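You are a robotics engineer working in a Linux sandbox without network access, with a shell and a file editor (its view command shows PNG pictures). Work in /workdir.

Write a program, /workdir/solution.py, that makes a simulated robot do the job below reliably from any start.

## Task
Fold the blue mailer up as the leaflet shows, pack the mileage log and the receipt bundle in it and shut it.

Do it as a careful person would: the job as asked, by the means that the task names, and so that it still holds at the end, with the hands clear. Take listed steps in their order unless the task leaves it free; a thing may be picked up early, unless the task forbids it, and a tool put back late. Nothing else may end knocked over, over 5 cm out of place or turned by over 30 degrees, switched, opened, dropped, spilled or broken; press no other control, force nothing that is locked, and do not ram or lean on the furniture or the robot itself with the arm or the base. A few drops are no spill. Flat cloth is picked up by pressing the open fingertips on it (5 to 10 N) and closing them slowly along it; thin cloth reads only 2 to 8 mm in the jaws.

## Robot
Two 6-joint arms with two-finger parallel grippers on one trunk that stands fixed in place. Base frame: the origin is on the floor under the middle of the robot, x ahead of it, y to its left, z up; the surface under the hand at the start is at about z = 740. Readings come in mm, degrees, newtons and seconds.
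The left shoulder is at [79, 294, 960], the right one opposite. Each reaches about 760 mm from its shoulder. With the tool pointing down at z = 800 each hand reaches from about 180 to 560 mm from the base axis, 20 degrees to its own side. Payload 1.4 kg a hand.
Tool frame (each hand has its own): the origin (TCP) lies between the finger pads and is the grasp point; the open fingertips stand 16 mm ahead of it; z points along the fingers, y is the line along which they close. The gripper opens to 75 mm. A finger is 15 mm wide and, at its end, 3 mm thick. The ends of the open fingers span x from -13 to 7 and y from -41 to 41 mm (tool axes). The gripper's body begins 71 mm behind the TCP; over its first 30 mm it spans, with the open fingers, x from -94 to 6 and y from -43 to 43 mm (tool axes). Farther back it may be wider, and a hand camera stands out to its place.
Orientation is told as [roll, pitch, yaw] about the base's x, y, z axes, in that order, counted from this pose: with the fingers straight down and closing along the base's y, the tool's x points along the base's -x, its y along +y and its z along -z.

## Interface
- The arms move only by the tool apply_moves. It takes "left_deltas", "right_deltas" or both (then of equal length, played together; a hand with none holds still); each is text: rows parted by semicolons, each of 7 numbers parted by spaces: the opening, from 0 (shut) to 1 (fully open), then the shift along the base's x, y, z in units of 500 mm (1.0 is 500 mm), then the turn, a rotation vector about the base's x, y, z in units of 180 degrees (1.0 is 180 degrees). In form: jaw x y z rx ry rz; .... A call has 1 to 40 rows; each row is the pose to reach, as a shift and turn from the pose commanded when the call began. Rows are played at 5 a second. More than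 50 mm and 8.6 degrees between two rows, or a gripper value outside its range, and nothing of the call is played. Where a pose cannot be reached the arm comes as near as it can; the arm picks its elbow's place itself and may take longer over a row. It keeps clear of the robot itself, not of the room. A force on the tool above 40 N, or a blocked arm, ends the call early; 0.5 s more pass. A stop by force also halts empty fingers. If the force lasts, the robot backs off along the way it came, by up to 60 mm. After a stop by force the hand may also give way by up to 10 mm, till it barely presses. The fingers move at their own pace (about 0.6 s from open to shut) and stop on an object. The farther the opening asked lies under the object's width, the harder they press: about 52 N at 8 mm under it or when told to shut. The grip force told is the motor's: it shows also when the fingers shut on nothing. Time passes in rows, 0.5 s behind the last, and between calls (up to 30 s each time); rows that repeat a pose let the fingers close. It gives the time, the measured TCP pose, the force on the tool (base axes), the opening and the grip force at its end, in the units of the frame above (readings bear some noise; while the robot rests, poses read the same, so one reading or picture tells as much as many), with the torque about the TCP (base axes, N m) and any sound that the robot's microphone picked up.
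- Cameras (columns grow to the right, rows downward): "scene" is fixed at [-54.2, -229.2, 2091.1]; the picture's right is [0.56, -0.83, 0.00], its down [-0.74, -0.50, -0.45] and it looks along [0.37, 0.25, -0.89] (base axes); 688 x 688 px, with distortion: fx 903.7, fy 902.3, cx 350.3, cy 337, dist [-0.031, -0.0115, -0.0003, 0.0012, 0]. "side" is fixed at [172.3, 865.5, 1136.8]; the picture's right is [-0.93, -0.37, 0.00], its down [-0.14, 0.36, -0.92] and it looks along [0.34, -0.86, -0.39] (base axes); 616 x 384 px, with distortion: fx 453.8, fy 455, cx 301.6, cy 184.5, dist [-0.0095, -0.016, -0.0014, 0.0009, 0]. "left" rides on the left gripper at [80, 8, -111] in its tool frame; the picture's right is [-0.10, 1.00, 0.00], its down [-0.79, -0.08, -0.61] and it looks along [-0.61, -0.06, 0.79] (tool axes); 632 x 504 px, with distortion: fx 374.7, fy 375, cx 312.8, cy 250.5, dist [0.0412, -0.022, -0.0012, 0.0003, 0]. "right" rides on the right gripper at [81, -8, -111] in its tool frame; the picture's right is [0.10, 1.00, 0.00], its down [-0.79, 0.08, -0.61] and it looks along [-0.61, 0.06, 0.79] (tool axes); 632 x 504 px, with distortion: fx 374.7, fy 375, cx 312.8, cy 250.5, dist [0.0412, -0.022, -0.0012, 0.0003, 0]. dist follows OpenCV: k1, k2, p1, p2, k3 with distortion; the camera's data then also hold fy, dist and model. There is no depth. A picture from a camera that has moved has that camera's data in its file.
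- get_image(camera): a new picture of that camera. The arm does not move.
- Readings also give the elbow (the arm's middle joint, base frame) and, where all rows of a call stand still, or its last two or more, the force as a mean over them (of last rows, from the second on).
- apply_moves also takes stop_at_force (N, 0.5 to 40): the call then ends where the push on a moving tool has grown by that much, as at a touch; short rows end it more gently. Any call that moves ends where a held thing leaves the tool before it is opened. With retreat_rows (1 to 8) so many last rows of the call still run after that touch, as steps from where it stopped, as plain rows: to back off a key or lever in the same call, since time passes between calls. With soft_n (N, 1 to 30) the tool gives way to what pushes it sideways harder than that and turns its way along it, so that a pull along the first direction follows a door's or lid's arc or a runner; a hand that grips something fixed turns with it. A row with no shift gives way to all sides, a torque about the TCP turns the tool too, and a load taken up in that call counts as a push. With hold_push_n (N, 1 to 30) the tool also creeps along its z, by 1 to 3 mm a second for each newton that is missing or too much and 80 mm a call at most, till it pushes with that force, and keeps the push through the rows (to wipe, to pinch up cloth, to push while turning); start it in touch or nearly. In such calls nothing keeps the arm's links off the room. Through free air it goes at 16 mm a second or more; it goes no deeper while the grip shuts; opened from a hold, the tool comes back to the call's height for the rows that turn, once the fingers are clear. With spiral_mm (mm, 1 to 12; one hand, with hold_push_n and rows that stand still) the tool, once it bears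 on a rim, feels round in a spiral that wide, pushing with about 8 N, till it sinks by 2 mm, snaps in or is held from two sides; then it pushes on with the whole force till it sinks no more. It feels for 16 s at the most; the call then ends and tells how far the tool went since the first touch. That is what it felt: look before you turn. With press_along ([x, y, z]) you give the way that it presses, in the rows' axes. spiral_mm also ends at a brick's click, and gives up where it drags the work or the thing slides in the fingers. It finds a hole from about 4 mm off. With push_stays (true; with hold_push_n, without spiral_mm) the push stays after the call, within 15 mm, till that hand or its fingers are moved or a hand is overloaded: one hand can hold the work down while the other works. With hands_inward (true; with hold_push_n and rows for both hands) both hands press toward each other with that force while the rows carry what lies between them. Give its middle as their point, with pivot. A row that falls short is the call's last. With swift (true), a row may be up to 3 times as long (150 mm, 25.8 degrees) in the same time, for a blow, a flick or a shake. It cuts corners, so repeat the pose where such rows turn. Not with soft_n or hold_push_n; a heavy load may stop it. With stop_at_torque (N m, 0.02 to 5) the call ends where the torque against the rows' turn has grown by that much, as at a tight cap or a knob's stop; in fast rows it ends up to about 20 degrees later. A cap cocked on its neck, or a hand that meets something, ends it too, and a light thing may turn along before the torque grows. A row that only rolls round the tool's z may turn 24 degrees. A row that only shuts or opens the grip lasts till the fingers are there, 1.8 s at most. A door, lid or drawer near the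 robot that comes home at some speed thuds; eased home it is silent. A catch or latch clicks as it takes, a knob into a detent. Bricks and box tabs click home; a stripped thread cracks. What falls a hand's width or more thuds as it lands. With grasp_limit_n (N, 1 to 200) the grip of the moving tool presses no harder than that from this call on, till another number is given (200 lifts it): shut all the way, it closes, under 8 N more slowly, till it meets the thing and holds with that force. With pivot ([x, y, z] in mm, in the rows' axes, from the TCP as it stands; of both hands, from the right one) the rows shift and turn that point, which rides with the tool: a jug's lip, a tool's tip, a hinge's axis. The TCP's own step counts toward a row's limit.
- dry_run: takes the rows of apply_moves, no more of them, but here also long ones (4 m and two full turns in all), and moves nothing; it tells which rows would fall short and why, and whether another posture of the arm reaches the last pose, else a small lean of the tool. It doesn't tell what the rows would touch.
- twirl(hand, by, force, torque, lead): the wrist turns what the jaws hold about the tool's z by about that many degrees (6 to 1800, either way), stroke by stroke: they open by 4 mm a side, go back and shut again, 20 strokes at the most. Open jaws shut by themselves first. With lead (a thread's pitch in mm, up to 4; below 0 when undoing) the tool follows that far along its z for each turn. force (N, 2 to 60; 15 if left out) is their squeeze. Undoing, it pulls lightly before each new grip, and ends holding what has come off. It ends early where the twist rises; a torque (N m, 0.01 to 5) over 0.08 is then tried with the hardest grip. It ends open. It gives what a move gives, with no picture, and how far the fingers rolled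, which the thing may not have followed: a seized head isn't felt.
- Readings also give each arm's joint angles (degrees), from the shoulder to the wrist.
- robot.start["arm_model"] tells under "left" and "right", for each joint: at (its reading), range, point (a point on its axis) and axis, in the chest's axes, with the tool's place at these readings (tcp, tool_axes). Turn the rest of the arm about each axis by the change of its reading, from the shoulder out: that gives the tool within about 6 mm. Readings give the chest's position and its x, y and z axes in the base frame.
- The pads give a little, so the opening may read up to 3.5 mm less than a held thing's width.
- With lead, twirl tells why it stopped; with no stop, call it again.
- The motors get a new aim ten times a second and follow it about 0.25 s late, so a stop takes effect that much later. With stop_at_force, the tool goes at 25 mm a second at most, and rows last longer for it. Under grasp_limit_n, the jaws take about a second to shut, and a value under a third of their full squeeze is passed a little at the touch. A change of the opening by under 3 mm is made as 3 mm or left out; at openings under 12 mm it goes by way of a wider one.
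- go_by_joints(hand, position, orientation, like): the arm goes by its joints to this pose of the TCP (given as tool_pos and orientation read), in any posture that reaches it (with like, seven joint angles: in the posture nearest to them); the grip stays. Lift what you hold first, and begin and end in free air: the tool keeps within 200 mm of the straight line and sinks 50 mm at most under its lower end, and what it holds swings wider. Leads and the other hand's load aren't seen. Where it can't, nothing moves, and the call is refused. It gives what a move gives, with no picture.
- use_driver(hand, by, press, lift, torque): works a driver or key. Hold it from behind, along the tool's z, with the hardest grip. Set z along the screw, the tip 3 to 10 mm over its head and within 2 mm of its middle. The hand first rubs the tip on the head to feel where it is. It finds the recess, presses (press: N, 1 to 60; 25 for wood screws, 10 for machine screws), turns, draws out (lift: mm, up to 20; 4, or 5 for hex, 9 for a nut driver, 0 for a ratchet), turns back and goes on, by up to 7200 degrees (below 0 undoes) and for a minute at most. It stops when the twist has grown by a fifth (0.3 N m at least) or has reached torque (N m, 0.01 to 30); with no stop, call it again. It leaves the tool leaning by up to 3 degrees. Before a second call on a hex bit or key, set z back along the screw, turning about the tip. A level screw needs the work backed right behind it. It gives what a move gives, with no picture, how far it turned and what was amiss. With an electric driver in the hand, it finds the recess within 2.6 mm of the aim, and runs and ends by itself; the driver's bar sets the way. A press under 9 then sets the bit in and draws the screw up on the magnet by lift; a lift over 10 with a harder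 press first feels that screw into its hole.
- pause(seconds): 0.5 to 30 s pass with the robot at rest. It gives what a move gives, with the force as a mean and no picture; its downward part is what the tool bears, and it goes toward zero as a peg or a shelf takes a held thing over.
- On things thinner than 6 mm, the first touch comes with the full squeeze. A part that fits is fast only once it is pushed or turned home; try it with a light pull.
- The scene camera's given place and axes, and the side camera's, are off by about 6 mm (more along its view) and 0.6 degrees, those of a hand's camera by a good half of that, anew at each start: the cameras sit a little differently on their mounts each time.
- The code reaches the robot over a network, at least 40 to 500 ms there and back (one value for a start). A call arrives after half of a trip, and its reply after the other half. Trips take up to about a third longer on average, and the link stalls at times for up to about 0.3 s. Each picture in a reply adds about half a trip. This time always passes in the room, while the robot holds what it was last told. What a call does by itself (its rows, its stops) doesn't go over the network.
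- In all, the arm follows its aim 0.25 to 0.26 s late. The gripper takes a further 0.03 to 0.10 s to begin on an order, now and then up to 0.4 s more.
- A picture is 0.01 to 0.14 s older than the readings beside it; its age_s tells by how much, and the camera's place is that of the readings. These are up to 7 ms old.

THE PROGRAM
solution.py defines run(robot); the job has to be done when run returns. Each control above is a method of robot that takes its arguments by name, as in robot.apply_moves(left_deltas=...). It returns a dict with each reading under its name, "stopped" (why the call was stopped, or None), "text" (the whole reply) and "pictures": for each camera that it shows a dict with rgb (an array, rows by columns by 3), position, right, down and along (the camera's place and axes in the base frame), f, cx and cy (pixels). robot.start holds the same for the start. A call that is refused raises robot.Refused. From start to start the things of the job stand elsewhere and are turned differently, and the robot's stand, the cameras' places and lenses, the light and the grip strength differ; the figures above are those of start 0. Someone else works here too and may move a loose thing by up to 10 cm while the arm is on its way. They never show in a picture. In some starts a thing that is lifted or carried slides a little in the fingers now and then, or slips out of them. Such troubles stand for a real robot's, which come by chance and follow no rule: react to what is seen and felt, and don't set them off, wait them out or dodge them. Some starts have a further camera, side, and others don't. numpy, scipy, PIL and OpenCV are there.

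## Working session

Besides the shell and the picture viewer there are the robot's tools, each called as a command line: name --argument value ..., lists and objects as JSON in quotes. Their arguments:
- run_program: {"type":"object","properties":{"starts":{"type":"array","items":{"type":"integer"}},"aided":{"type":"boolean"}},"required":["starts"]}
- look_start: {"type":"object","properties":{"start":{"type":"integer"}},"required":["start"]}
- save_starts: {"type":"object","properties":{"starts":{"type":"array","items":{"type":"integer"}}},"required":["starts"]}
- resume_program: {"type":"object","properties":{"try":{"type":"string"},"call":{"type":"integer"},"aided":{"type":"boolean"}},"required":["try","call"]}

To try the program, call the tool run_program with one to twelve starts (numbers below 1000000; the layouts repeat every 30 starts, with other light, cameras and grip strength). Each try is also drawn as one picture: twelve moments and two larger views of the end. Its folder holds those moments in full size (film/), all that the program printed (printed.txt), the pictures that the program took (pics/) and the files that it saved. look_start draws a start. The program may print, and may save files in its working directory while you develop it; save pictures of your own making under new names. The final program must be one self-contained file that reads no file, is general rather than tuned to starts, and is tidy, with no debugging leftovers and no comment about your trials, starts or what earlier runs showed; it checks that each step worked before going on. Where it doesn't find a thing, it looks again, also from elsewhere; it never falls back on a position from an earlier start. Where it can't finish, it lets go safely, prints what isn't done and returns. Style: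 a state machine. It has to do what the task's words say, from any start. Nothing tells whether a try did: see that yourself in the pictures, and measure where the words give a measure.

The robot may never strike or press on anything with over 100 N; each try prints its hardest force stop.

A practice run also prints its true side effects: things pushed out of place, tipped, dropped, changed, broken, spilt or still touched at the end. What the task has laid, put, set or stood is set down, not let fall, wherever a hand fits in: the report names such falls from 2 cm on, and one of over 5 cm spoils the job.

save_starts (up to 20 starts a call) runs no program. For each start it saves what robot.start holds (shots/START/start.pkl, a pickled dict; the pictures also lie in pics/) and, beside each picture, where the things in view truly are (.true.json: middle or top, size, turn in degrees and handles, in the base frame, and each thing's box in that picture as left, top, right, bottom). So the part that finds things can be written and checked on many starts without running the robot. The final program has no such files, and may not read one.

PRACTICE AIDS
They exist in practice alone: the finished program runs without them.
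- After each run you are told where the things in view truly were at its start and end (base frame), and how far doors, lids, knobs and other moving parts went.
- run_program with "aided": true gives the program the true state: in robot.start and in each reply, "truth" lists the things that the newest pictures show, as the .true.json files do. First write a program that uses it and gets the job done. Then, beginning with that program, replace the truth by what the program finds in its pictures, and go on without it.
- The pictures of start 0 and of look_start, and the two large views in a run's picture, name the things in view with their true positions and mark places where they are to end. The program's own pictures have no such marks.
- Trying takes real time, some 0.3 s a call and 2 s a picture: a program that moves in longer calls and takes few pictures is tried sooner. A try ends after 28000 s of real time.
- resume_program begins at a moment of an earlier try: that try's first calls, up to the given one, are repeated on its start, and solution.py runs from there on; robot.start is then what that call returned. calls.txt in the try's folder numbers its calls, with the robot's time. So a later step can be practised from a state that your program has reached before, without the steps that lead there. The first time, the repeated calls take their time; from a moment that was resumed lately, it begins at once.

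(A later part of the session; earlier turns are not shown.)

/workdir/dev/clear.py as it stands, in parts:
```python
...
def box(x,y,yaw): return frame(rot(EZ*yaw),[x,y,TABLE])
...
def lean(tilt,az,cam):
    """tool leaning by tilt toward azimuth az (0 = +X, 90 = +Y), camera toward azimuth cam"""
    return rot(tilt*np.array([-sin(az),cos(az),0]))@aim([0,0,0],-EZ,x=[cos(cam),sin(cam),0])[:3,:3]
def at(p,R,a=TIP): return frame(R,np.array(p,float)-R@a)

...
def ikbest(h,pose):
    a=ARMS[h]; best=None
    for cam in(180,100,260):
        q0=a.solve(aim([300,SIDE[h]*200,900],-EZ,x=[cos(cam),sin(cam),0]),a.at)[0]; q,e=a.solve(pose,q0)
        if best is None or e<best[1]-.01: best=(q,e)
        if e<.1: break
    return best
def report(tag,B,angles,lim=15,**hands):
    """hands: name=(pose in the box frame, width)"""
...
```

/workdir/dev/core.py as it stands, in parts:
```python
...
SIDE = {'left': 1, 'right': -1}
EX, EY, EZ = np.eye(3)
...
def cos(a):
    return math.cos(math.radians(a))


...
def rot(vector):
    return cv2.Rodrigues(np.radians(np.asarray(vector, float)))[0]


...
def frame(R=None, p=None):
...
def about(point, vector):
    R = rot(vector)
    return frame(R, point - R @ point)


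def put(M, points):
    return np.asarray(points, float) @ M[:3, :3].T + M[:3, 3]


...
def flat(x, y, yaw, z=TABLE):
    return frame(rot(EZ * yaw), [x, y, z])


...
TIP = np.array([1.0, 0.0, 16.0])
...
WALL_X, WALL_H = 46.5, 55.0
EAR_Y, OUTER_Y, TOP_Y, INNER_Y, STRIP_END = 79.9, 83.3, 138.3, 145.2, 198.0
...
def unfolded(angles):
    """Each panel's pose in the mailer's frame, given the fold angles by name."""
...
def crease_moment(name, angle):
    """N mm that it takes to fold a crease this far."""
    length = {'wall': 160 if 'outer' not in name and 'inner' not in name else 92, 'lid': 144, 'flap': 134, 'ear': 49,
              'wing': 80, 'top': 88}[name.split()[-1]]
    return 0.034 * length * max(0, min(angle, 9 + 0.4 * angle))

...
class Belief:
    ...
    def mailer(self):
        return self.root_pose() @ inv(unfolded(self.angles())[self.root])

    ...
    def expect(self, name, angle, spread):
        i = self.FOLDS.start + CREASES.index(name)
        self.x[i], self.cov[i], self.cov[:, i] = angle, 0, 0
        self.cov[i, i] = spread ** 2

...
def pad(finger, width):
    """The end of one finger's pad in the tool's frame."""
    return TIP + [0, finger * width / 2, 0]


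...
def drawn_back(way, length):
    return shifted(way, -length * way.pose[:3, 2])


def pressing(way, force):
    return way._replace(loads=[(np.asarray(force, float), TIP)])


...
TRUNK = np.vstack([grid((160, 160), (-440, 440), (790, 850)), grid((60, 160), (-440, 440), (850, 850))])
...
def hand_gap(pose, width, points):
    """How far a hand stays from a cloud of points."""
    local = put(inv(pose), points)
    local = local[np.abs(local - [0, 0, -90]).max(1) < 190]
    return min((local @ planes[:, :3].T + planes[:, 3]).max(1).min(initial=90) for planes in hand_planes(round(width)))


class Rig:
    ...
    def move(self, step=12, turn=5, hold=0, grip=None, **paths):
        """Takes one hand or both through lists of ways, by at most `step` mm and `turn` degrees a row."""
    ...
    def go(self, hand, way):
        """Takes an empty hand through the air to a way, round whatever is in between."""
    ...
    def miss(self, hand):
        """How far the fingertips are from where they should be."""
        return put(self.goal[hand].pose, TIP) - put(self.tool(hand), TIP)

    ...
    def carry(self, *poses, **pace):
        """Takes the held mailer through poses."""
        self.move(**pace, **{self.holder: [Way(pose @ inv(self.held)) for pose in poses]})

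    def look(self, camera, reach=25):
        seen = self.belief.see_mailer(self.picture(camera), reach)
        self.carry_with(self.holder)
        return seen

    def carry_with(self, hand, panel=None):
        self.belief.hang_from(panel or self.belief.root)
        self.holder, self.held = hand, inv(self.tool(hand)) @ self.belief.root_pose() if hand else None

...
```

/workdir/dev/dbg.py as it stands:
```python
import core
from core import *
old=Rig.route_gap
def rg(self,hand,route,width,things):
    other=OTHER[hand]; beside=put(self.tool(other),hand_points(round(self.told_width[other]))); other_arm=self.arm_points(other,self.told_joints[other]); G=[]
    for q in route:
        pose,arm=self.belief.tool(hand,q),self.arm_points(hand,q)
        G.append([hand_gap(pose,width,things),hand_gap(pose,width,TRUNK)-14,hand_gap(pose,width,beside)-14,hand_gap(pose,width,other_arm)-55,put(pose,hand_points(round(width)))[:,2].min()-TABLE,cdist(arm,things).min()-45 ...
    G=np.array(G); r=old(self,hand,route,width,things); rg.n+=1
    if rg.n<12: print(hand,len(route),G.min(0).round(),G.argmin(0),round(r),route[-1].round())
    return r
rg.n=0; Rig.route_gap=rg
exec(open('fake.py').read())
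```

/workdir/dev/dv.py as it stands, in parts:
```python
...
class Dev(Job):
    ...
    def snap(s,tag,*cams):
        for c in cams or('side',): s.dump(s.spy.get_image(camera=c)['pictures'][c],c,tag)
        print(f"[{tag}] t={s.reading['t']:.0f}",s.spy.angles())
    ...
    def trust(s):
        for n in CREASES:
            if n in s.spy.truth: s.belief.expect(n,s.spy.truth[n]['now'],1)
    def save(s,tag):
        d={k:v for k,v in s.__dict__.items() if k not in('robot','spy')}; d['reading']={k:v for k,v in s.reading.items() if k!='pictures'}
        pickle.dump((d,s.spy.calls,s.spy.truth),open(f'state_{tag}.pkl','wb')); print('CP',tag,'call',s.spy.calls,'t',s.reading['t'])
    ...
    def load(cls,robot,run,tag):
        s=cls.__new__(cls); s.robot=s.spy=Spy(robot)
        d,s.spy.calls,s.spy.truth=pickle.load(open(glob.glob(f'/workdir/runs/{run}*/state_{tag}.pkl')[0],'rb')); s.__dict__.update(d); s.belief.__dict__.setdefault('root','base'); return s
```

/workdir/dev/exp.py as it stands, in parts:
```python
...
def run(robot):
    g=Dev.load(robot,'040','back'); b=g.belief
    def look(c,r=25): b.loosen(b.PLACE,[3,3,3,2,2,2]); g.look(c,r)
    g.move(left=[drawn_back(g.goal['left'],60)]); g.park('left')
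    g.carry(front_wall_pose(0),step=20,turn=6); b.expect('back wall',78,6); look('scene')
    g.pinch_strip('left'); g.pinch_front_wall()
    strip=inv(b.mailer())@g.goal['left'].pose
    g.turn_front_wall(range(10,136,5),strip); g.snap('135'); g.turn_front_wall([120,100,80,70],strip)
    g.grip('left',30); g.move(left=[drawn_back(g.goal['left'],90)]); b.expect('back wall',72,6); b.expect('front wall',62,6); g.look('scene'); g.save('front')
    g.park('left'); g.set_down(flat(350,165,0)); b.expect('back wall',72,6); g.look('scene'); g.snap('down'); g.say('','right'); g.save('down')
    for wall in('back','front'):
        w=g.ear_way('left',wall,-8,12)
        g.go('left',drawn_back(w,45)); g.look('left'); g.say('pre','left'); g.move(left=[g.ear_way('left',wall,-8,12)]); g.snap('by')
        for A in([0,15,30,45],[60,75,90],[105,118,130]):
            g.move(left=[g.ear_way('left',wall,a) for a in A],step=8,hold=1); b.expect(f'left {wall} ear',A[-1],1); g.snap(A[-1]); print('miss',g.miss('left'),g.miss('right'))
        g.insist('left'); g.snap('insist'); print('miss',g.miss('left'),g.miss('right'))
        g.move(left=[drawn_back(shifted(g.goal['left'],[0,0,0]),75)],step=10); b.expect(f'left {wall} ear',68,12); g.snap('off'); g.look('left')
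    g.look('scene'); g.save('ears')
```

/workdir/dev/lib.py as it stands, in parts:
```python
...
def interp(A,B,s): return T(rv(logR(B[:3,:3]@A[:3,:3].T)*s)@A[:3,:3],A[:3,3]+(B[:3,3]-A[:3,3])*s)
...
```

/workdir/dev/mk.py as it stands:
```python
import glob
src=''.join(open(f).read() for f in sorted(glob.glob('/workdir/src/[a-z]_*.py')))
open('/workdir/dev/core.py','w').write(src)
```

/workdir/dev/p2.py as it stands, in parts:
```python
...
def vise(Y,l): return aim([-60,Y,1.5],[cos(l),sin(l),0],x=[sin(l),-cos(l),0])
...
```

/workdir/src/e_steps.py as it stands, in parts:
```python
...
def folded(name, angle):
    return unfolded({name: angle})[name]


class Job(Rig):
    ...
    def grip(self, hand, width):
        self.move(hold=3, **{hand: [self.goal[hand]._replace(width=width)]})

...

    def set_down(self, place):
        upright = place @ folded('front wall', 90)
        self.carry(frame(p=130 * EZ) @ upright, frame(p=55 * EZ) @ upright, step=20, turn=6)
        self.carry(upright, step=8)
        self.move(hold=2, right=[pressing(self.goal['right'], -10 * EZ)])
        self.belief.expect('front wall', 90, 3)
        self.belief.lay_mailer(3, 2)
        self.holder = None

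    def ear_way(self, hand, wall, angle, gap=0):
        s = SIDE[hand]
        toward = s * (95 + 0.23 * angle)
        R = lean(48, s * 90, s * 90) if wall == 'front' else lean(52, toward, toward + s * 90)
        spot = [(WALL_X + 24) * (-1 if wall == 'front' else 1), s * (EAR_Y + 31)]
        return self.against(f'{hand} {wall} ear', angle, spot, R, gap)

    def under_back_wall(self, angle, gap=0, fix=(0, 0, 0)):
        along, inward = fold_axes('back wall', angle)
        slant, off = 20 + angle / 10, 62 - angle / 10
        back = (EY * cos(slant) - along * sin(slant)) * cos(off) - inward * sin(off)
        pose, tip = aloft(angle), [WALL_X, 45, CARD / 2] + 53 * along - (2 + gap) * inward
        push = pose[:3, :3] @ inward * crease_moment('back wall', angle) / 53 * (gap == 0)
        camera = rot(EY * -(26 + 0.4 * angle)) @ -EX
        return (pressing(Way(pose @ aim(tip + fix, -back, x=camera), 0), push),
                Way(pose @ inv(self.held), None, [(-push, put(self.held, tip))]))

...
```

```bash
cd /workdir/dev; sed -i 's/if rg.n<12/if rg.n>=4 and rg.n<14/' dbg.py; python3 dbg.py 2>&1 | cut -c1-200 | grep '^left'; python3 - <<'E'
from clear import *
B=box(350,165,0)
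for tilt in(30,40,48):
  for az in(70,90):
    for cam in(90,130):
      R=lean(tilt,az,cam)
      for p in([-70,145,55],[-20,63,25]): report(f'{tilt} {az} {cam}',B,{'front wall':90},lim=-9,left=(at(p,R),0))
E
```

```text
left 12 [ 21.  76.  76.  35.  29. 103. 221. 224.] [11  0  0  0 11 11 11 11] 21 [-20.  58.  77.  63.  42. -27.]
30 70 90 |L q[ -12   16  130   51   65 -106]:  |card x302..591 z742
30 70 90 |L q[  5  26 123  40  61 -87]:  |card x302..591 z742
30 70 130 |L q[-13  23 123  52  65 -67]:  |card x302..591 z742
30 70 130 |L q[  3  33 115  42  61 -49]:  |card x302..591 z742
30 90 90 |L q[ -16    8  139   42   61 -108]:  |card x302..591 z742
30 90 90 |L q[  4  18 135  25  60 -85]:  |card x302..591 z742
30 90 130 |L q[-16  15 132  42  61 -68]:  |card x302..591 z742
30 90 130 |L q[  2  24 127  27  60 -48]:  |card x302..591 z742
40 70 90 |L q[ -18   24  123   60   59 -115]:  |card x302..591 z742
40 70 90 |L q[  0  32 118  47  53 -96]:  |card x302..591 z742
40 70 130 |L q[-17  30 116  60  59 -75]:  |card x302..591 z742
40 70 130 |L q[ -1  38 110  49  53 -57]:  |card x302..591 z742
40 90 90 |L q[ -23   15  135   48   54 -118] ERR3:  |card x302..591 z742
40 90 90 |L q[ -2  21 134  26  50 -93]:  |card x302..591 z742
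40 90 130 |L q[-22  21 128  48  53 -78]:  |card x302..591 z742
40 90 130 |L q[ -4  27 126  29  50 -55]:  |card x302..591 z742
48 70 90 |L q[ -21   31  118   68   56 -118] ERR17:  |card x302..591 z742
48 70 90 |L q[  -4   37  113   54   47 -104]:  |card x302..591 z742
48 70 130 |L q[-20  37 111  68  55 -82]:  |card x302..591 z742
48 70 130 |L q[ -5  44 105  56  47 -64]:  |card x302..591 z742
48 90 90 |L q[ -28   21  131   55   49 -118] ERR36:  |card x302..591 z742
48 90 90 |L q[  -7   26  132   30   42 -100]:  |card x302..591 z742
48 90 130 |L q[-26  27 124  55  48 -86]:  |card x302..591 z742
48 90 130 |L q[ -8  31 124  32  43 -61]:  |card x302..591 z742
```

```bash
cd /workdir; sed -i 's/lean(48, s \* 90, s \* 90)/lean(45, s * 88, s * 125)/' src/e_steps.py; cd dev; python3 mk.py; python3 fake.py 2>&1 | awk '!/^ t=|^miss/' | cut -c1-200 | tail -8
```

```text
pre t=209  L [-82.3 137.8  57.3] q[-24  22 129  50  51 -87]:   R [-46.5 -48.   17.5] q[ 57  53  84  33  79 -29]: fw=-2f gap 55
by t=211  L [-83.4 106.   25.5] q[-17  24 135  36  48 -79]:   R [-46.5 -48.   17.5] q[ 57  53  84  33  79 -29]: fw=-2f gap 39
45 t=214  L [-33.3 110.5  25.5] q[-15  31 123  39  47 -76]: lfe=-0f  R [-46.5 -48.   17.5] q[ 57  53  84  33  79 -29]: fw=-2f gap 44
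90 t=216  L [-15.5  86.4  25.5] q[ -9  32 121  37  45 -69]: lfe=-0f llw=4b  R [-46.5 -48.   17.5] q[ 57  53  84  33  79 -29]: fw=-2f gap 35
130 t=218  L [-20.4  62.7  25.5] q[ -5  30 126  33  44 -63]: lfe=0f  R [-46.5 -48.   17.5] q[ 57  53  84  33  79 -29]: fw=-2f gap 27
insist t=218  L [-20.4  62.7  25.5] q[ -5  30 126  33  44 -63]: lfe=0f  R [-46.5 -48.   17.5] q[ 57  53  84  33  79 -29]: fw=-2f gap 27
off t=221  L [-18.6 115.7  78.5] q[-15  25 116  53  48 -76]:   R [-46.5 -48.   17.5] q[ 57  53  84  33  79 -29]: fw=-2f gap 49
cpu 0.5
```

```bash
cd /workdir; sed -i 's/lean(45, s \* 88, s \* 125)/lean(52, s * 92, s * 140)/' src/e_steps.py; cd dev; python3 mk.py; python3 fake.py 2>&1 | awk '!/^ t=|^miss/' | cut -c1-200 | tail -8
```

```text
TRUNK left [270.8 285.2 772.3]
by t=211  L [-85.  105.8  25.5] q[-22  31 133  39  43 -73]:   R [-46.5 -48.   17.5] q[ 57  53  84  33  79 -29]: fw=-2f gap 57
45 t=214  L [-31.7 108.9  25.5] q[-19  36 120  41  41 -68]: lfe=0f  R [-46.5 -48.   17.5] q[ 57  53  84  33  79 -29]: fw=-2f gap 56
90 t=216  L [-15.5  84.7  25.5] q[-13  36 120  37  38 -60]: lfe=-0f llw=4b  R [-46.5 -48.   17.5] q[ 57  53  84  33  79 -29]: fw=-2f gap 40
130 t=218  L [-20.2  63.1  25.5] q[ -9  34 125  34  37 -54]: lfe=1f llw=-0b  R [-46.5 -48.   17.5] q[ 57  53  84  33  79 -29]: fw=-2f gap 33
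insist t=218  L [-20.2  63.1  25.5] q[ -9  34 125  34  37 -54]: lfe=1f llw=-0b  R [-46.5 -48.   17.5] q[ 57  53  84  33  79 -29]: fw=-2f gap 33
off t=221  L [-22.2 122.1  71.7] q[-21  31 114  55  42 -71]:   R [-46.5 -48.   17.5] q[ 57  53  84  33  79 -29]: fw=-2f gap 59
cpu 0.5
```

```bash
cd /workdir; sed -i 's/lean(52, s \* 92, s \* 140)/lean(50, s * 92, s * 122)/' src/e_steps.py; cd dev; sed -i "s/g.ear_way('left',wall,-8,12)/g.ear_way('left',wall,-8*(wall=='back'),10)/g" exp.py; python3 mk.py; python3 fake.py 2>&1 | awk '!/^ t=|^miss/' | cut -c1-200 | tail -8
```

```text
pre t=210  L [-74.3 145.4  54.4] q[-28  25 127  53  47 -97]:   R [-46.5 -48.   17.5] q[ 57  53  84  33  79 -29]: fw=-2f gap 62
by t=211  L [-73.1 110.9  25.5] q[-21  27 134  38  44 -88]:   R [-46.5 -48.   17.5] q[ 57  53  84  33  79 -29]: fw=-2f gap 50
45 t=214  L [-31.6 108.9  25.5] q[-17  32 124  39  42 -84]: lfe=-0f  R [-46.5 -48.   17.5] q[ 57  53  84  33  79 -29]: fw=-2f gap 45
90 t=216  L [-15.5  85.3  25.5] q[-12  32 124  35  40 -76]: lfe=0f  R [-46.5 -48.   17.5] q[ 57  53  84  33  79 -29]: fw=-2f gap 38
130 t=218  L [-20.4  62.7  25.5] q[ -7  30 129  31  39 -69]: lfe=0f  R [-46.5 -48.   17.5] q[ 57  53  84  33  79 -29]: fw=-2f gap 26
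insist t=218  L [-20.4  62.7  25.5] q[ -7  30 129  31  39 -69]: lfe=0f  R [-46.5 -48.   17.5] q[ 57  53  84  33  79 -29]: fw=-2f gap 26
off t=221  L [-22.4 120.2  73.7] q[-19  26 119  53  43 -86]:   R [-46.5 -48.   17.5] q[ 57  53  84  33  79 -29]: fw=-2f gap 53
cpu 0.5
```

resume_program --try "040_start27" --call 63 --aided true

```text
start 27: the program ran to its end; ended at 228 s after 56 calls; force stops 0; side effects: records box front is still touched; picture: runs/044_start27/film.png
truly, at the start (base frame, mm): blue mailer middle [377.0, 93.0, 741.0], turned -98.0 degrees; mileage log middle [536.0, -284.0, 752.0], turned -127.0 degrees; blue mailer inside top [381.0, 93.0, 743.0], turned -98.0 degrees; receipt bundle middle [461.0, -219.0, 752.0], turned -136.0 degrees; blue mailer front wall middle [304.0, 103.0, 741.0], turned to 0.0 degrees (shut 90.0, open 0.0); blue mailer right front ear middle [292.0, 4.0, 741.0], turned to -0.0 degrees (shut 90.0, open 0.0); blue mailer right outer wall middle [362.0, -17.0, 741.0], turned to -0.0 degrees (shut 90.0, open 0.0); blue mailer left front ear middle [319.0, 202.0, 741.0], turned to -0.0 degrees (shut 90.0, open 0.0); blue mailer back wall middle [451.0, 83.0, 741.0], turned to -0.0 degrees (shut 90.0, open 0.0); blue mailer left outer wall middle [392.0, 203.0, 741.0], turned to -0.0 degrees (shut 90.0, open 0.0); blue mailer right wall top middle [358.0, -47.0, 741.0], turned to -0.0 degrees (shut 90.0, open 0.0); blue mailer right back ear middle [436.0, -15.0, 741.0], turned to 0.0 degrees (shut 90.0, open 0.0); blue mailer left wall top middle [396.0, 234.0, 741.0], turned to -0.0 degrees (shut 90.0, open 0.0); blue mailer right inner wall middle [354.0, -77.0, 741.0], turned to -0.0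 degrees (shut 90.0, open 0.0); blue mailer left back ear middle [462.0, 183.0, 741.0], turned to 0.0 degrees (shut 90.0, open 0.0); blue mailer left inner wall middle [400.0, 264.0, 741.0], turned to -0.0 degrees (shut 90.0, open 0.0)
truly, at the end (base frame, mm): blue mailer middle [351.0, 165.0, 741.0], turned -90.0 degrees; mileage log middle [536.0, -284.0, 752.0], turned -127.0 degrees; blue mailer inside top [355.0, 165.0, 743.0], turned -90.0 degrees; receipt bundle middle [461.0, -219.0, 752.0], turned -136.0 degrees; blue mailer front wall middle [304.0, 166.0, 769.0], turned to 89.4 degrees (shut 90.0, open 0.0); blue mailer right front ear middle [304.0, 66.0, 767.0], turned to 0.0 degrees (shut 90.0, open 0.0); blue mailer left front ear middle [324.0, 250.0, 768.0], turned to 76.0 degrees (shut 90.0, open 0.0); blue mailer left wall top middle [352.0, 307.0, 742.0], turned to 0.0 degrees (shut 90.0, open 0.0); blue mailer right outer wall middle [350.0, 54.0, 742.0], turned to 0.7 degrees (shut 90.0, open 0.0); blue mailer left outer wall middle [352.0, 276.0, 742.0], turned to 0.8 degrees (shut 90.0, open 0.0); blue mailer left inner wall middle [352.0, 337.0, 743.0], turned to 0.1 degrees (shut 90.0, open 0.0); blue mailer left back ear middle [393.0, 251.0, 773.0], turned to 72.2 degrees (shut 90.0, open 0.0); blue mailer right wall top middle [350.0, 23.0, 742.0], turned to -0.0 degrees (shut 90.0, open 0.0); blue mailer back wall middle [410.0, 165.0, 766.0], turned to 62.8 degrees (shut 90.0, open 0.0); blue mailer right back ear middle [411.0, 65.0, 764.0], turned to -6.3 degrees (shut 90.0, open 0.0); blue mailer left lid wing middle [445.0, 256.0, 830.0], turned to -0.0 degrees (shut 90.0, open 0.0)
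truly, parts that move: blue mailer front wall turns from 90 (shut) to 0 (open) degrees: 0 at the start, 0 to 133.6 on the way, 89.4 at the end; blue mailer right front ear turns from 90 (shut) to 0 (open) degrees: -0 at the start, -0 to -0 on the way, 0 at the end; blue mailer right outer wall turns from 90 (shut) to 0 (open) degrees: -0 at the start, -0.3 to 0.7 on the way, 0.7 at the end; blue mailer left front ear turns from 90 (shut) to 0 (open) degrees: -0 at the start, -1.2 to 146.8 on the way, 76 at the end; blue mailer back wall turns from 90 (shut) to 0 (open) degrees: -0 at the start, -0 to 82.1 on the way, 62.8 at the end; blue mailer left outer wall turns from 90 (shut) to 0 (open) degrees: -0 at the start, -2.8 to 1.2 on the way, 0.8 at the end; blue mailer right wall top turns from 90 (shut) to 0 (open) degrees: -0 at the start, -0 to -0 on the way, -0 at the end; blue mailer right back ear turns from 90 (shut) to 0 (open) degrees: 0 at the start, -7.7 to 0 on the way, -6.3 at the end
```

```bash
cd /workdir; ./lg | cut -c1-230; python3 dev/sheet.py -c side -n 4 -w 400
```

```text
/workdir/runs/044_start27
  look 23 scene 283/285 at [420.3  27.6 972. ] 41 tilt 46 bw=76 lbe=-8 rbe=-8 | TRUE box [425.0, 27.0, 973.0] 19 tilt 46 bw=75 lbe=-8 rbe=-8
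[135] t=169 box [429.0, -30.0, 1025.0] 42 tilt 98 fw=134 bw=39 lfe=-1 lbe=-8 rbe=-8
  look 25 scene 209/252 at [ 442.9   20.6 1008. ] 19 tilt 43 fw=59 bw=69 lbe=-8 rbe=-8 | TRUE box [449.0, 18.0, 1007.0] 34 tilt 43 fw=59 bw=70 lfe=-1 low=1 rbe=-8
CP front call 79 t 175.9
  look 26 scene 219/237 at [345.4 166.  741.5] 0 tilt 0 fw=91 bw=69 lbe=-7 rbe=-8 | TRUE box [351.0, 165.0, 742.0] 0 tilt 0 fw=90 bw=70 l=-1 lfe=-1 lbe=-5 rbe=-6
[down] t=188 box [351.0, 165.0, 742.0] 0 tilt 0 fw=90 bw=70 l=-1 lfe=-1 lbe=-5 rbe=-6
  box [351.0, 165.0, 742.0] 0 tilt 0 fw=90 bw=70 l=-1 lfe=-1 lbe=-5 rbe=-6  | R tip [-45.8 -45.7  20.5] F [-0.4  0.3 11.6] w 2.2
CP down call 85 t 188.2
  look 28 left 130/132 at [345.2 166.5 741.5] 0 tilt 0 fw=91 bw=70 lbe=-6 rbe=-8 | TRUE box [351.0, 165.0, 742.0] 0 tilt 0 fw=90 bw=70 lbe=-5 rbe=-6
 pre box [351.0, 165.0, 742.0] 0 tilt 0 fw=90 bw=70 lbe=-5 rbe=-6  | L tip [ 82.2 146.1  46.1] F [-1.6  0.   0.8] w 0.0
[by] t=194 box [351.0, 165.0, 742.0] 0 tilt 0 fw=90 bw=70 lfe=-1 lbe=-5 rbe=-6
[45] t=196 box [351.0, 165.0, 745.0] 0 tilt 4 fw=93 bw=82 lfe=-1 lbe=32 rbe=-6
miss [-1.3 -0.   2.9] [-1.9 -3.6 -4.8]
[90] t=199 box [351.0, 165.0, 742.0] 0 tilt 0 fw=90 bw=78 lfe=-1 lbe=94 rbe=-6
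miss [ 2.9  1.7 -1.1] [-2.  -3.5 -4.8]
[130] t=201 box [351.0, 165.0, 741.0] 0 tilt 0 fw=90 bw=63 l=-1 lfe=-1 lbe=133
miss [-3.7  1.5 -2.2] [-2.  -3.5 -4.8]
[insist] t=203 box [351.0, 165.0, 741.0] 0 tilt 0 fw=90 bw=63 l=-1 lfe=-1 lbe=129
miss [ 0.6 -0.1  0.2] [-2.  -3.6 -4.8]
[off] t=205 box [351.0, 165.0, 742.0] 0 tilt 0 fw=90 bw=63 lfe=-1 lbe=72 rbe=-6
  look 35 left 104/189 at [344.8 166.4 741.5] 0 tilt 0 fw=90 bw=70 lbe=68 rbe=-8 | TRUE box [351.0, 165.0, 741.0] 0 tilt 0 fw=90 bw=63 lfe=-1 lbe=72 rbe=-6
  look 36 left 128/150 at [344.9 166.5 741.5] 0 tilt 0 fw=90 bw=70 lbe=67 rbe=-8 | TRUE box [351.0, 165.0, 742.0] 0 tilt 0 fw=90 bw=63 lfe=-1 lbe=72 rbe=-6
 pre box [351.0, 165.0, 742.0] 0 tilt 0 fw=90 bw=63 lfe=-1 lbe=72 rbe=-6  | L tip [-72.3 147.2  55.5] F [0.6 0.4 0.5] w 0.0
[by] t=215 box [351.0, 165.0, 742.0] 0 tilt 0 fw=90 bw=63 lfe=-1 lbe=72 rbe=-6
[45] t=218 box [351.0, 165.0, 742.0] 0 tilt 0 fw=90 bw=63 lfe=37 lbe=72 rbe=-6
miss [ 4.5  1.2 -1.6] [-1.8 -3.6 -4.8]
[90] t=220 box [351.0, 165.0, 742.0] 0 tilt 0 fw=89 bw=63 lfe=96 lbe=72 rbe=-6
miss [ 2.5  3.8 -0.6] [-1.8 -3.6 -4.8]
[130] t=222 box [351.0, 165.0, 742.0] 0 tilt 0 fw=89 bw=63 lfe=147 lbe=72 rbe=-6
miss [ 9.4  2.5 -1.7] [-1.8 -3.6 -4.8]
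[insist] t=225 box [351.0, 165.0, 742.0] 0 tilt 0 fw=89 bw=63 lfe=130 lbe=72 rbe=-6
miss [0.2 1.7 0.7] [-1.8 -3.6 -4.8]
[off] t=228 box [351.0, 165.0, 741.0] 0 tilt 0 fw=89 bw=63 lfe=76 lbe=72 rbe=-6
  look 43 left 64/87 at [344.8 166.5 741.5] 0 tilt 0 fw=90 bw=69 lfe=68 lbe=67 rbe=-8 | TRUE box [351.0, 165.0, 741.0] 0 tilt 0 fw=89 bw=63 lfe=76 lbe=72 rbe=-6
  look 44 scene 94/196 at [344.9 166.5 741.5] 0 tilt 0 fw=90 bw=70 lfe=68 lbe=67 rbe=-8 | TRUE box [351.0, 165.0, 741.0] 0 tilt 0 fw=89 bw=63 lfe=76 lbe=72 rbe=-6
CP ears call 119 t 227.8
/workdir/runs/044_start27
```

View /workdir/pics/v.png

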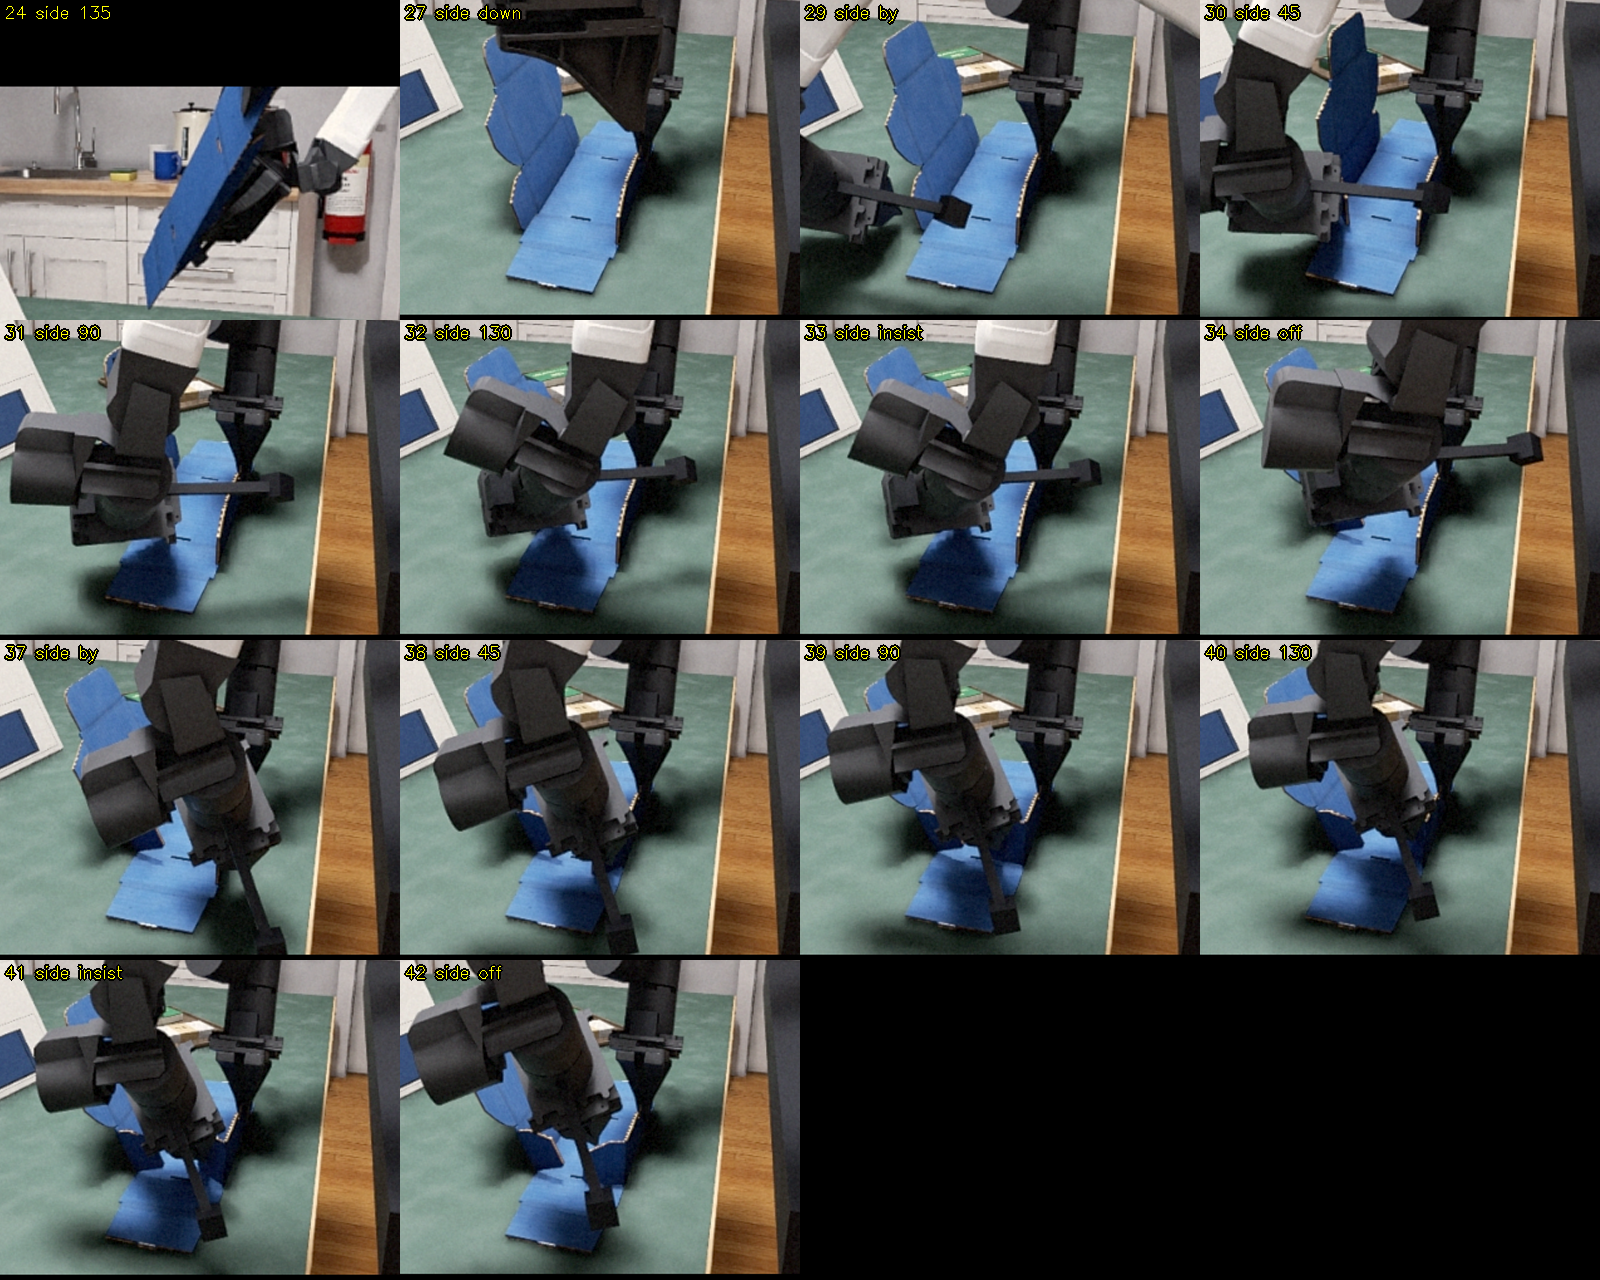

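```bash
cd /workdir; python3 - <<'E'
p='src/e_steps.py'; s=open(p).read()
s=s.replace('''    def under_back_wall(self''','''    def roll_way(self, hand, outer, curl, width=None, tilt=None):
        """One fingertip curls the inner wall over while the other keeps the outer wall up."""
        s = SIDE[hand]
        poses = unfolded({hand + ' outer wall': outer, hand + ' wall top': curl / 2, hand + ' inner wall': curl / 2})
        inner, wall = poses[hand + ' inner wall'], poses[hand + ' outer wall']
        high = np.interp(curl, [110, 180], [42, 22])
        upper, lower = put(inner, [-6, s * (INNER_Y + 34), 0]), put(wall, [-6, s * (OUTER_Y + high), 0])
        across = lower - upper
        slope = min(66, max(0, math.degrees(math.atan2(-across[2], s * across[1]))))
        width = norm(across) if width is None else width
        R = lean(slope, s * 90, 180) @ rot(EY * (np.interp(curl, [60, 140], [0, 18]) if tilt is None else tilt))
        curling = crease_moment(hand + ' wall top', curl / 2) / 36
        propping = (crease_moment(hand + ' outer wall', outer) - curling * (36 + 55 * cos(curl))) / high
        force = curling * inner[:3, 2] + max(0, propping) * wall[:3, 2]
        way = self.at(upper, R, width, pad(-s, width))
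        return pressing(way, self.belief.mailer()[:3, :3] @ force)

    def under_back_wall(self''')
open(p,'w').write(s)
E
cd dev; cat > exp.py <<'E'
from dv import *
def run(robot):
    g=Dev.load(robot,'044','ears'); b=g.belief; g.trust(); h='left'
    B=b.mailer(); vise=g.goal['right']
    g.move(right=[vise._replace(pose=B@about(np.array([0,-OUTER_Y,0]),EX*a)@inv(B)@vise.pose,loads=[(-4*EZ,TIP)]) for a in(7,14)],hold=1); g.snap('tilt')
    R=lean(66,90,180)
    g.move(left=[drawn_back(g.goal[h],70)])
    g.go(h,g.at([-6,225,50],R,0)); g.move(left=[g.at([-6,200,36],R),g.at([-6,172,34],R)]); g.snap('under')
    g.move(right=[vise],hold=1); g.snap('flat')
    def st(o,c):
        b.expect('left outer wall',o,1); b.expect('left wall top',c/2,1); b.expect('left inner wall',c/2,1); g.snap(f'{o} {c}'); print('   miss',g.miss(h),'w',g.width(h),g.reading['left_gripper_force'])
    g.move(left=[g.roll_way(h,30,0,0),g.roll_way(h,45,10,0),g.roll_way(h,60,25,20)],step=8); st(60,25)
    for A in([(70,45)],[(82,55),(90,70)],[(90,90)],[(90,105),(90,120)],[(90,135),(90,150)],[(90,165)]):
        g.move(left=[g.roll_way(h,*a) for a in A],step=6,turn=4,hold=1); st(*A[-1])
        if A[-1][1]==90: g.save('curl')
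    g.move(left=[g.roll_way(h,90,180,0)],hold=5,grip=25); st(90,180)
    g.move(left=[g.goal[h]._replace(width=35,loads=())],hold=3,grip=200); g.snap('open')
    g.move(left=[drawn_back(g.goal[h],70)]); g.snap('off','side','left')
    g.move(right=[g.goal['right']._replace(width=30,loads=())],hold=3); g.snap('free'); g.save('rolled')
E
python3 mk.py; python3 fake.py 2>&1 | awk '!/^ t=|miss/' | cut -c1-220 | tail -28
```

```text
tilt t=230  L [-22.4 120.2  73.7] q[-20  25 120  52  45 -86]:   R [-47.5 -54.3  23.4] q[ 54  41 104  10  71 -28]: fw=-3f rfe=-2f gap 110
Traceback (most recent call last):
  File "/workdir/dev/fake.py", line 36, in <module>
    import exp; exp.FAKE=True; t=time.time(); exp.run(Fake()); print('cpu',round(time.time()-t,1))
                                              ~~~~~~~^^^^^^^^
  File "/workdir/dev/exp.py", line 8, in run
    g.go(h,g.at([-6,225,50],R,0)); g.move(left=[g.at([-6,200,36],R),g.at([-6,172,34],R)]); g.snap('under')
    ~~~~^^^^^^^^^^^^^^^^^^^^^^^^^
  File "/workdir/dev/core.py", line 773, in go
    raise Trouble(f'the {hand} hand finds no clear way to {way.pose[:3, 3].round()}')
core.Trouble: the left hand finds no clear way to [338. 406. 797.]
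```

```bash
cd /workdir/dev; python3 - <<'E'
from clear import *
for x,y,yaw in((350,165,0),(350,100,0),(380,100,15),(380,165,20)):
  B=box(x,y,yaw); print(x,y,yaw)
  for tilt,az in((66,90),(55,90),(66,110),(45,90)):
    R=lean(tilt,az,az+90)
    for p in([-6,215,45],[-6,100,90]):
      q,e=ikbest('left',B@at(p,R)); print('  ',tilt,az,p,q.round(),round(e),round(hand_gap(B@at(p,R),0,TRUNK)),end='')
    print()
E
```

```text
350 165 0
   66 90 [-6, 215, 45] [-37.  70.  70.  88.  43. -61.] 29 89   66 90 [-6, 100, 90] [-22.  49.  98.  73.  32. -44.] 0 89
   55 90 [-6, 215, 45] [-35.  59.  82.  79.  48. -51.] 0 89   55 90 [-6, 100, 90] [-19.  39. 105.  61.  39. -31.] 0 89
   66 110 [-6, 215, 45] [-43.  58.  92.  71.  33. -46.] 0 57   66 110 [-6, 100, 90] [-27.  35. 122.  38.  25. -17.] 0 39
   45 90 [-6, 215, 45] [-32.  50.  90.  68.  53. -42.] 0 89   45 90 [-6, 100, 90] [-16.  32. 109.  54.  47. -22.] 0 89
350 100 0
   66 90 [-6, 215, 45] [-29.  61.  87.  79.  37. -54.] 0 89   66 90 [-6, 100, 90] [-11.  42. 110.  53.  26. -26.] 0 89
   55 90 [-6, 215, 45] [-27.  51.  96.  65.  43. -41.] 0 89   55 90 [-6, 100, 90] [ -9.  33. 114.  45.  36. -15.] 0 89
   66 110 [-6, 215, 45] [-35.  50. 109.  51.  28. -33.] 0 35   66 110 [-6, 100, 90] [-15.  27. 137.   5.  24.  12.] 0 37
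   45 90 [-6, 215, 45] [-24.  43. 103.  56.  50. -32.] 0 89   45 90 [-6, 100, 90] [ -5.  28. 116.  42.  45.  -7.] 0 89
380 100 15
   66 90 [-6, 215, 45] [-35.  50. 111.  56.  31. -41.] 0 28   66 90 [-6, 100, 90] [-13.  30. 130.  16.  24.   5.] 0 49
   55 90 [-6, 215, 45] [-32.  40. 118.  44.  38. -27.] 0 29   55 90 [-6, 100, 90] [-10.  24. 130.  19.  35.   9.] 0 60
   66 110 [-6, 215, 45] [-40.  38. 134.  19.  25. -12.] 0 4   66 110 [-6, 100, 90] [-14.  22. 155. -37.  31.  43.] 0 29
   45 90 [-6, 215, 45] [-28.  33. 122.  38.  46. -18.] 0 34   45 90 [-6, 100, 90] [ -6.  20. 129.  23.  46.  13.] 0 65
380 165 20
   66 90 [-6, 215, 45] [-46.  54. 104.  67.  35. -51.] 0 12   66 90 [-6, 100, 90] [-26.  33. 125.  35.  25. -14.] 0 36
   55 90 [-6, 215, 45] [-44.  43. 112.  54.  41. -37.] 0 12   55 90 [-6, 100, 90] [-23.  25. 127.  31.  35.  -4.] 0 46
   66 110 [-6, 215, 45] [-53.  43. 125.  39.  27. -29.] 0 -10   66 110 [-6, 100, 90] [-29.  21. 151. -16.  26.  26.] 0 24
   45 90 [-6, 215, 45] [-40.  35. 118.  46.  48. -27.] 0 19   45 90 [-6, 100, 90] [-19.  20. 128.  31.  45.   2.] 0 53
```

```bash
cd /workdir/dev; python3 - <<'E'
s=open('exp.py').read()
s=s.replace("    B=b.mailer(); vise=g.goal['right']\n","""    g.move(left=[drawn_back(g.goal[h],50)]); g.carry_with('right','front wall'); g.set_down(flat(355,110,5),0); g.look('scene')
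    B=b.mailer(); vise=g.goal['right']
""").replace("    g.move(left=[drawn_back(g.goal[h],70)])\n    g.go","    g.go")
open('exp.py','w').write(s)
p='../src/e_steps.py'; s=open(p).read()
s=s.replace('''    def set_down(self, place):
        upright = place @ folded('front wall', 90)
        self.carry(frame(p=130 * EZ) @ upright, frame(p=55 * EZ) @ upright, step=20, turn=6)
''','''    def set_down(self, place, high=1):
        upright = place @ folded('front wall', 90)
        if high:
            self.carry(frame(p=130 * EZ) @ upright, frame(p=55 * EZ) @ upright, step=20, turn=6)
''')
open(p,'w').write(s)
E
python3 mk.py; python3 fake.py 2>&1 | awk '!/^ t=|miss/' | cut -c1-220 | tail -28
```

```text
tilt t=236  L [-16.  217.  105.9] q[-26  25 112  67  48 -95]:   R [-47.5 -54.3  23.4] q[ 46  36 112  10  65 -40]: fw=-3f rfe=-2f gap 195
under t=241  L [ -6. 172.  34.] q[-26  55 102  60  34 -44]:   R [-47.5 -54.3  23.4] q[ 46  36 112  10  65 -40]: fw=-3f rfe=-2f gap 160
flat t=242  L [ -6. 172.  34.] q[-26  55 102  60  34 -44]:   R [-47.5 -49.5  15.7] q[ 51  44  99  28  76 -39]: fw=-3f gap 136
60 25 t=245  L [ -6.  121.4  80.3] q[-17  42 113  51  28 -29]: liw=-1f  R [-47.5 -49.5  15.7] q[ 51  44  99  28  76 -39]: fw=-3f gap 100
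70 45 t=247  L [-6.  99.4 67.7] q[-13  42 116  40  27 -22]: liw=0f  R [-47.5 -49.5  15.7] q[ 51  44  99  28  76 -39]: fw=-3f gap 77
90 70 t=250  L [-6.  66.4 59.3] q[  2  28 122  26  51   6]: lfe=2f lbe=4f llw=-4b low=-0f liw=0f  R [-47.5 -49.5  15.7] q[ 51  44  99  28  76 -39]: fw=-3f gap 35
90 90 t=252  L [-6.  64.6 53.2] q[  9  30 114  34  65  11]: l=-5b tf=-2b lfe=4f lbe=3f llw=-12b low=-0f liw=-0f  R [-47.5 -49.5  15.7] q[ 51  44  99  28  76 -39]: fw=-3f gap 26
90 120 t=254  L [-6.  66.  42.4] q[ 17  39 100  48  81  20]: l=-13b tf=1m lfe=4f lbe=0f llw=-13b low=0f lwt=3f liw=-1f  R [-47.5 -49.5  15.7] q[ 51  44  99  28  76 -39]: fw=-3f gap 25
90 150 t=256  L [-6.  71.6 29.6] q[18 45 93 53 83 22]: bw=3f l=-14m tf=-12m lfe=3f lbe=-7f llw=-14m low=0f lwt=2f liw=-0f  R [-47.5 -49.5  15.7] q[ 51  44  99  28  76 -39]: fw=-3f gap 23
90 165 t=257  L [-6.  75.6 24.9] q[17 46 93 52 81 22]: bw=-1f l=-15m tf=-14m lfe=2f lbe=-8f llw=-15m low=0f lwt=2f liw=-0f  R [-47.5 -49.5  15.7] q[ 51  44  99  28  76 -39]: fw=-3f gap 22
90 180 t=259  L [-6.  74.9 22.5] q[18 46 93 52 80 22]: bw=-4f l=-16m tf=-15m lbe=-8f llw=-16m low=-9f lwt=-8f liw=-3f  R [-47.5 -49.5  15.7] q[ 51  44  99  28  76 -39]: fw=-3f gap 24
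open t=261  L [-6.  74.9 22.5] q[17 46 94 55 85 21]: bw=-4f l=-16m tf=-15m lfe=-2f lbe=-6f llw=-16m  R [-47.5 -49.5  15.7] q[ 51  44  99  28  76 -39]: fw=-3f gap 30
off t=263  L [15.6 74.9 89.1] q[16 43 83 69 86 20]: l=-9f tf=-13b llw=-7f  R [-47.5 -49.5  15.7] q[ 51  44  99  28  76 -39]: fw=-3f gap 35
free t=265  L [15.6 74.9 89.1] q[16 43 83 69 86 20]: l=-9f tf=-13b llw=-7f  R [-47.5 -49.5  15.7] q[ 51  41  97  26  75 -39]:  gap 22
cpu 0.2
```

```bash
cd /workdir/dev; sed -i 's/\[60, 140\], \[0, 18\]/[60, 140], [0, -12]/' ../src/e_steps.py; python3 mk.py; python3 fake.py 2>&1 | awk '!/^ t=|miss/' | cut -c1-220 | tail -10
```

```text
90 70 t=250  L [-6.  66.4 59.3] q[  1  25 127  19  51   9]: lfe=2f llw=1b low=-0f liw=0f  R [-47.5 -49.5  15.7] q[ 51  44  99  28  76 -39]: fw=-3f gap 36
90 90 t=252  L [-6.  64.6 53.2] q[  9  20 128  19  68  17]: lfe=3f llw=5b low=-0f liw=-0f  R [-47.5 -49.5  15.7] q[ 51  44  99  28  76 -39]: fw=-3f gap 25
90 120 t=254  L [-6.  66.  42.4] q[ 21  20 125  21  89  26]: lfe=2f low=0f lwt=3f liw=-0f  R [-47.5 -49.5  15.7] q[ 51  44  99  28  76 -39]: fw=-3f gap 15
90 150 t=256  L [-6.  71.6 29.6] q[ 24  21 127  17  94  29]: lfe=-0f low=0f lwt=2f liw=-0f  R [-47.5 -49.5  15.7] q[ 51  44  99  28  76 -39]: fw=-3f gap 12
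90 165 t=257  L [-6.  75.6 24.9] q[ 24  21 127  15  93  28]: lfe=-1f lbe=3f low=0f lwt=2f liw=-0f  R [-47.5 -49.5  15.7] q[ 51  44  99  28  76 -39]: fw=-3f gap 13
90 180 t=259  L [-6.  74.9 22.5] q[ 24  21 127  13  92  29]: lfe=4f low=-4f lwt=-7f liw=-3f  R [-47.5 -49.5  15.7] q[ 51  44  99  28  76 -39]: fw=-3f gap 14
open t=261  L [-6.  74.9 22.5] q[ 23  22 128  17  97  27]: lfe=-4f lbe=2f  R [-47.5 -49.5  15.7] q[ 51  44  99  28  76 -39]: fw=-3f gap 17
off t=263  L [-20.6  74.9  91. ] q[ 24   9 125  33  97  28]:   R [-47.5 -49.5  15.7] q[ 51  44  99  28  76 -39]: fw=-3f gap 25
free t=265  L [-20.6  74.9  91. ] q[ 24   9 125  33  97  28]:   R [-47.5 -49.5  15.7] q[ 51  41  97  26  75 -39]:  gap 16
cpu 0.2
```

```bash
cd /workdir/dev; sed -i 's/\[60, 140\], \[0, -12\]/[60, 140], [0, -8]/' ../src/e_steps.py; python3 - <<'E'
s=open('exp.py').read()
s=s.replace("    B=b.mailer(); vise=g.goal['right']\n","""    g.move(right=[g.goal['right']._replace(loads=(),width=14)],hold=3)
    g.move(right=[g.at([-WALL_X,-68,20],lean(33,-90,-90))],step=8,hold=1); g.grip('right',0); g.move(right=[pressing(g.goal['right'],-10*EZ)],hold=1)
    B=b.mailer(); vise=g.goal['right']
""")
open('exp.py','w').write(s)
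E
python3 mk.py; python3 fake.py 2>&1 | awk '!/^ t=|miss/' | cut -c1-220 | tail -14
```

```text
under t=248  L [ -6. 172.  34.] q[-26  55 102  60  34 -44]:   R [-46.5 -73.3  23.1] q[ 40  34 123  -4  55 -42]: fw=-2f rfe=-2f gap 188
flat t=250  L [ -6. 172.  34.] q[-26  55 102  60  34 -44]:   R [-46.5 -68.   20. ] q[ 46  38 113  16  68 -42]: fw=-2f rfe=-2f gap 166
60 25 t=253  L [ -6.  121.4  80.3] q[-17  42 113  51  28 -29]: liw=-1f  R [-46.5 -68.   20. ] q[ 46  38 113  16  68 -42]: fw=-2f rfe=-2f gap 140
70 45 t=255  L [-6.  99.4 67.7] q[-13  42 116  40  27 -22]: liw=0f  R [-46.5 -68.   20. ] q[ 46  38 113  16  68 -42]: fw=-2f rfe=-2f gap 113
90 70 t=258  L [-6.  66.4 59.3] q[  1  26 126  20  51   8]: lfe=2f llw=1b low=-0f liw=0f  R [-46.5 -68.   20. ] q[ 46  38 113  16  68 -42]: fw=-2f rfe=-2f gap 76
90 90 t=259  L [-6.  64.6 53.2] q[  9  22 126  21  67  16]: lfe=3f llw=3b low=-0f liw=-0f  R [-46.5 -68.   20. ] q[ 46  38 113  16  68 -42]: fw=-2f rfe=-2f gap 68
90 120 t=261  L [-6.  66.  42.4] q[ 20  22 122  25  88  26]: lfe=3f low=0f lwt=3f liw=-0f  R [-46.5 -68.   20. ] q[ 46  38 113  16  68 -42]: fw=-2f rfe=-2f gap 45
90 150 t=263  L [-6.  71.6 29.6] q[ 23  24 123  22  92  28]: lfe=0f lbe=4f low=0f lwt=2f liw=-0f  R [-46.5 -68.   20. ] q[ 46  38 113  16  68 -42]: fw=-2f rfe=-2f gap 40
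90 165 t=264  L [-6.  75.6 24.9] q[ 23  24 123  20  91  27]: l=5f lfe=-1f lbe=1f llw=4f low=0f lwt=2f liw=-0f  R [-46.5 -68.   20. ] q[ 46  38 113  16  68 -42]: fw=-2f rfe=-2f gap 40
90 180 t=266  L [-6.  74.9 22.5] q[ 23  24 123  18  90  28]: l=5f lfe=5f llw=5f low=-4f lwt=-7f liw=-3f  R [-46.5 -68.   20. ] q[ 46  38 113  16  68 -42]: fw=-2f rfe=-2f gap 35
open t=268  L [-6.  74.9 22.5] q[ 22  24 124  22  95  26]: l=5f lfe=-4f lbe=-1f llw=4f  R [-46.5 -68.   20. ] q[ 46  38 113  16  68 -42]: fw=-2f rfe=-2f gap 43
off t=270  L [-15.7  74.9  91.8] q[ 23  13 120  37  95  27]:   R [-46.5 -68.   20. ] q[ 46  38 113  16  68 -42]: fw=-2f rfe=-2f gap 38
free t=273  L [-15.7  74.9  91.8] q[ 23  13 120  37  95  27]:   R [-46.5 -68.   20. ] q[ 46  35 111  12  65 -42]:  gap 38
cpu 0.2
```

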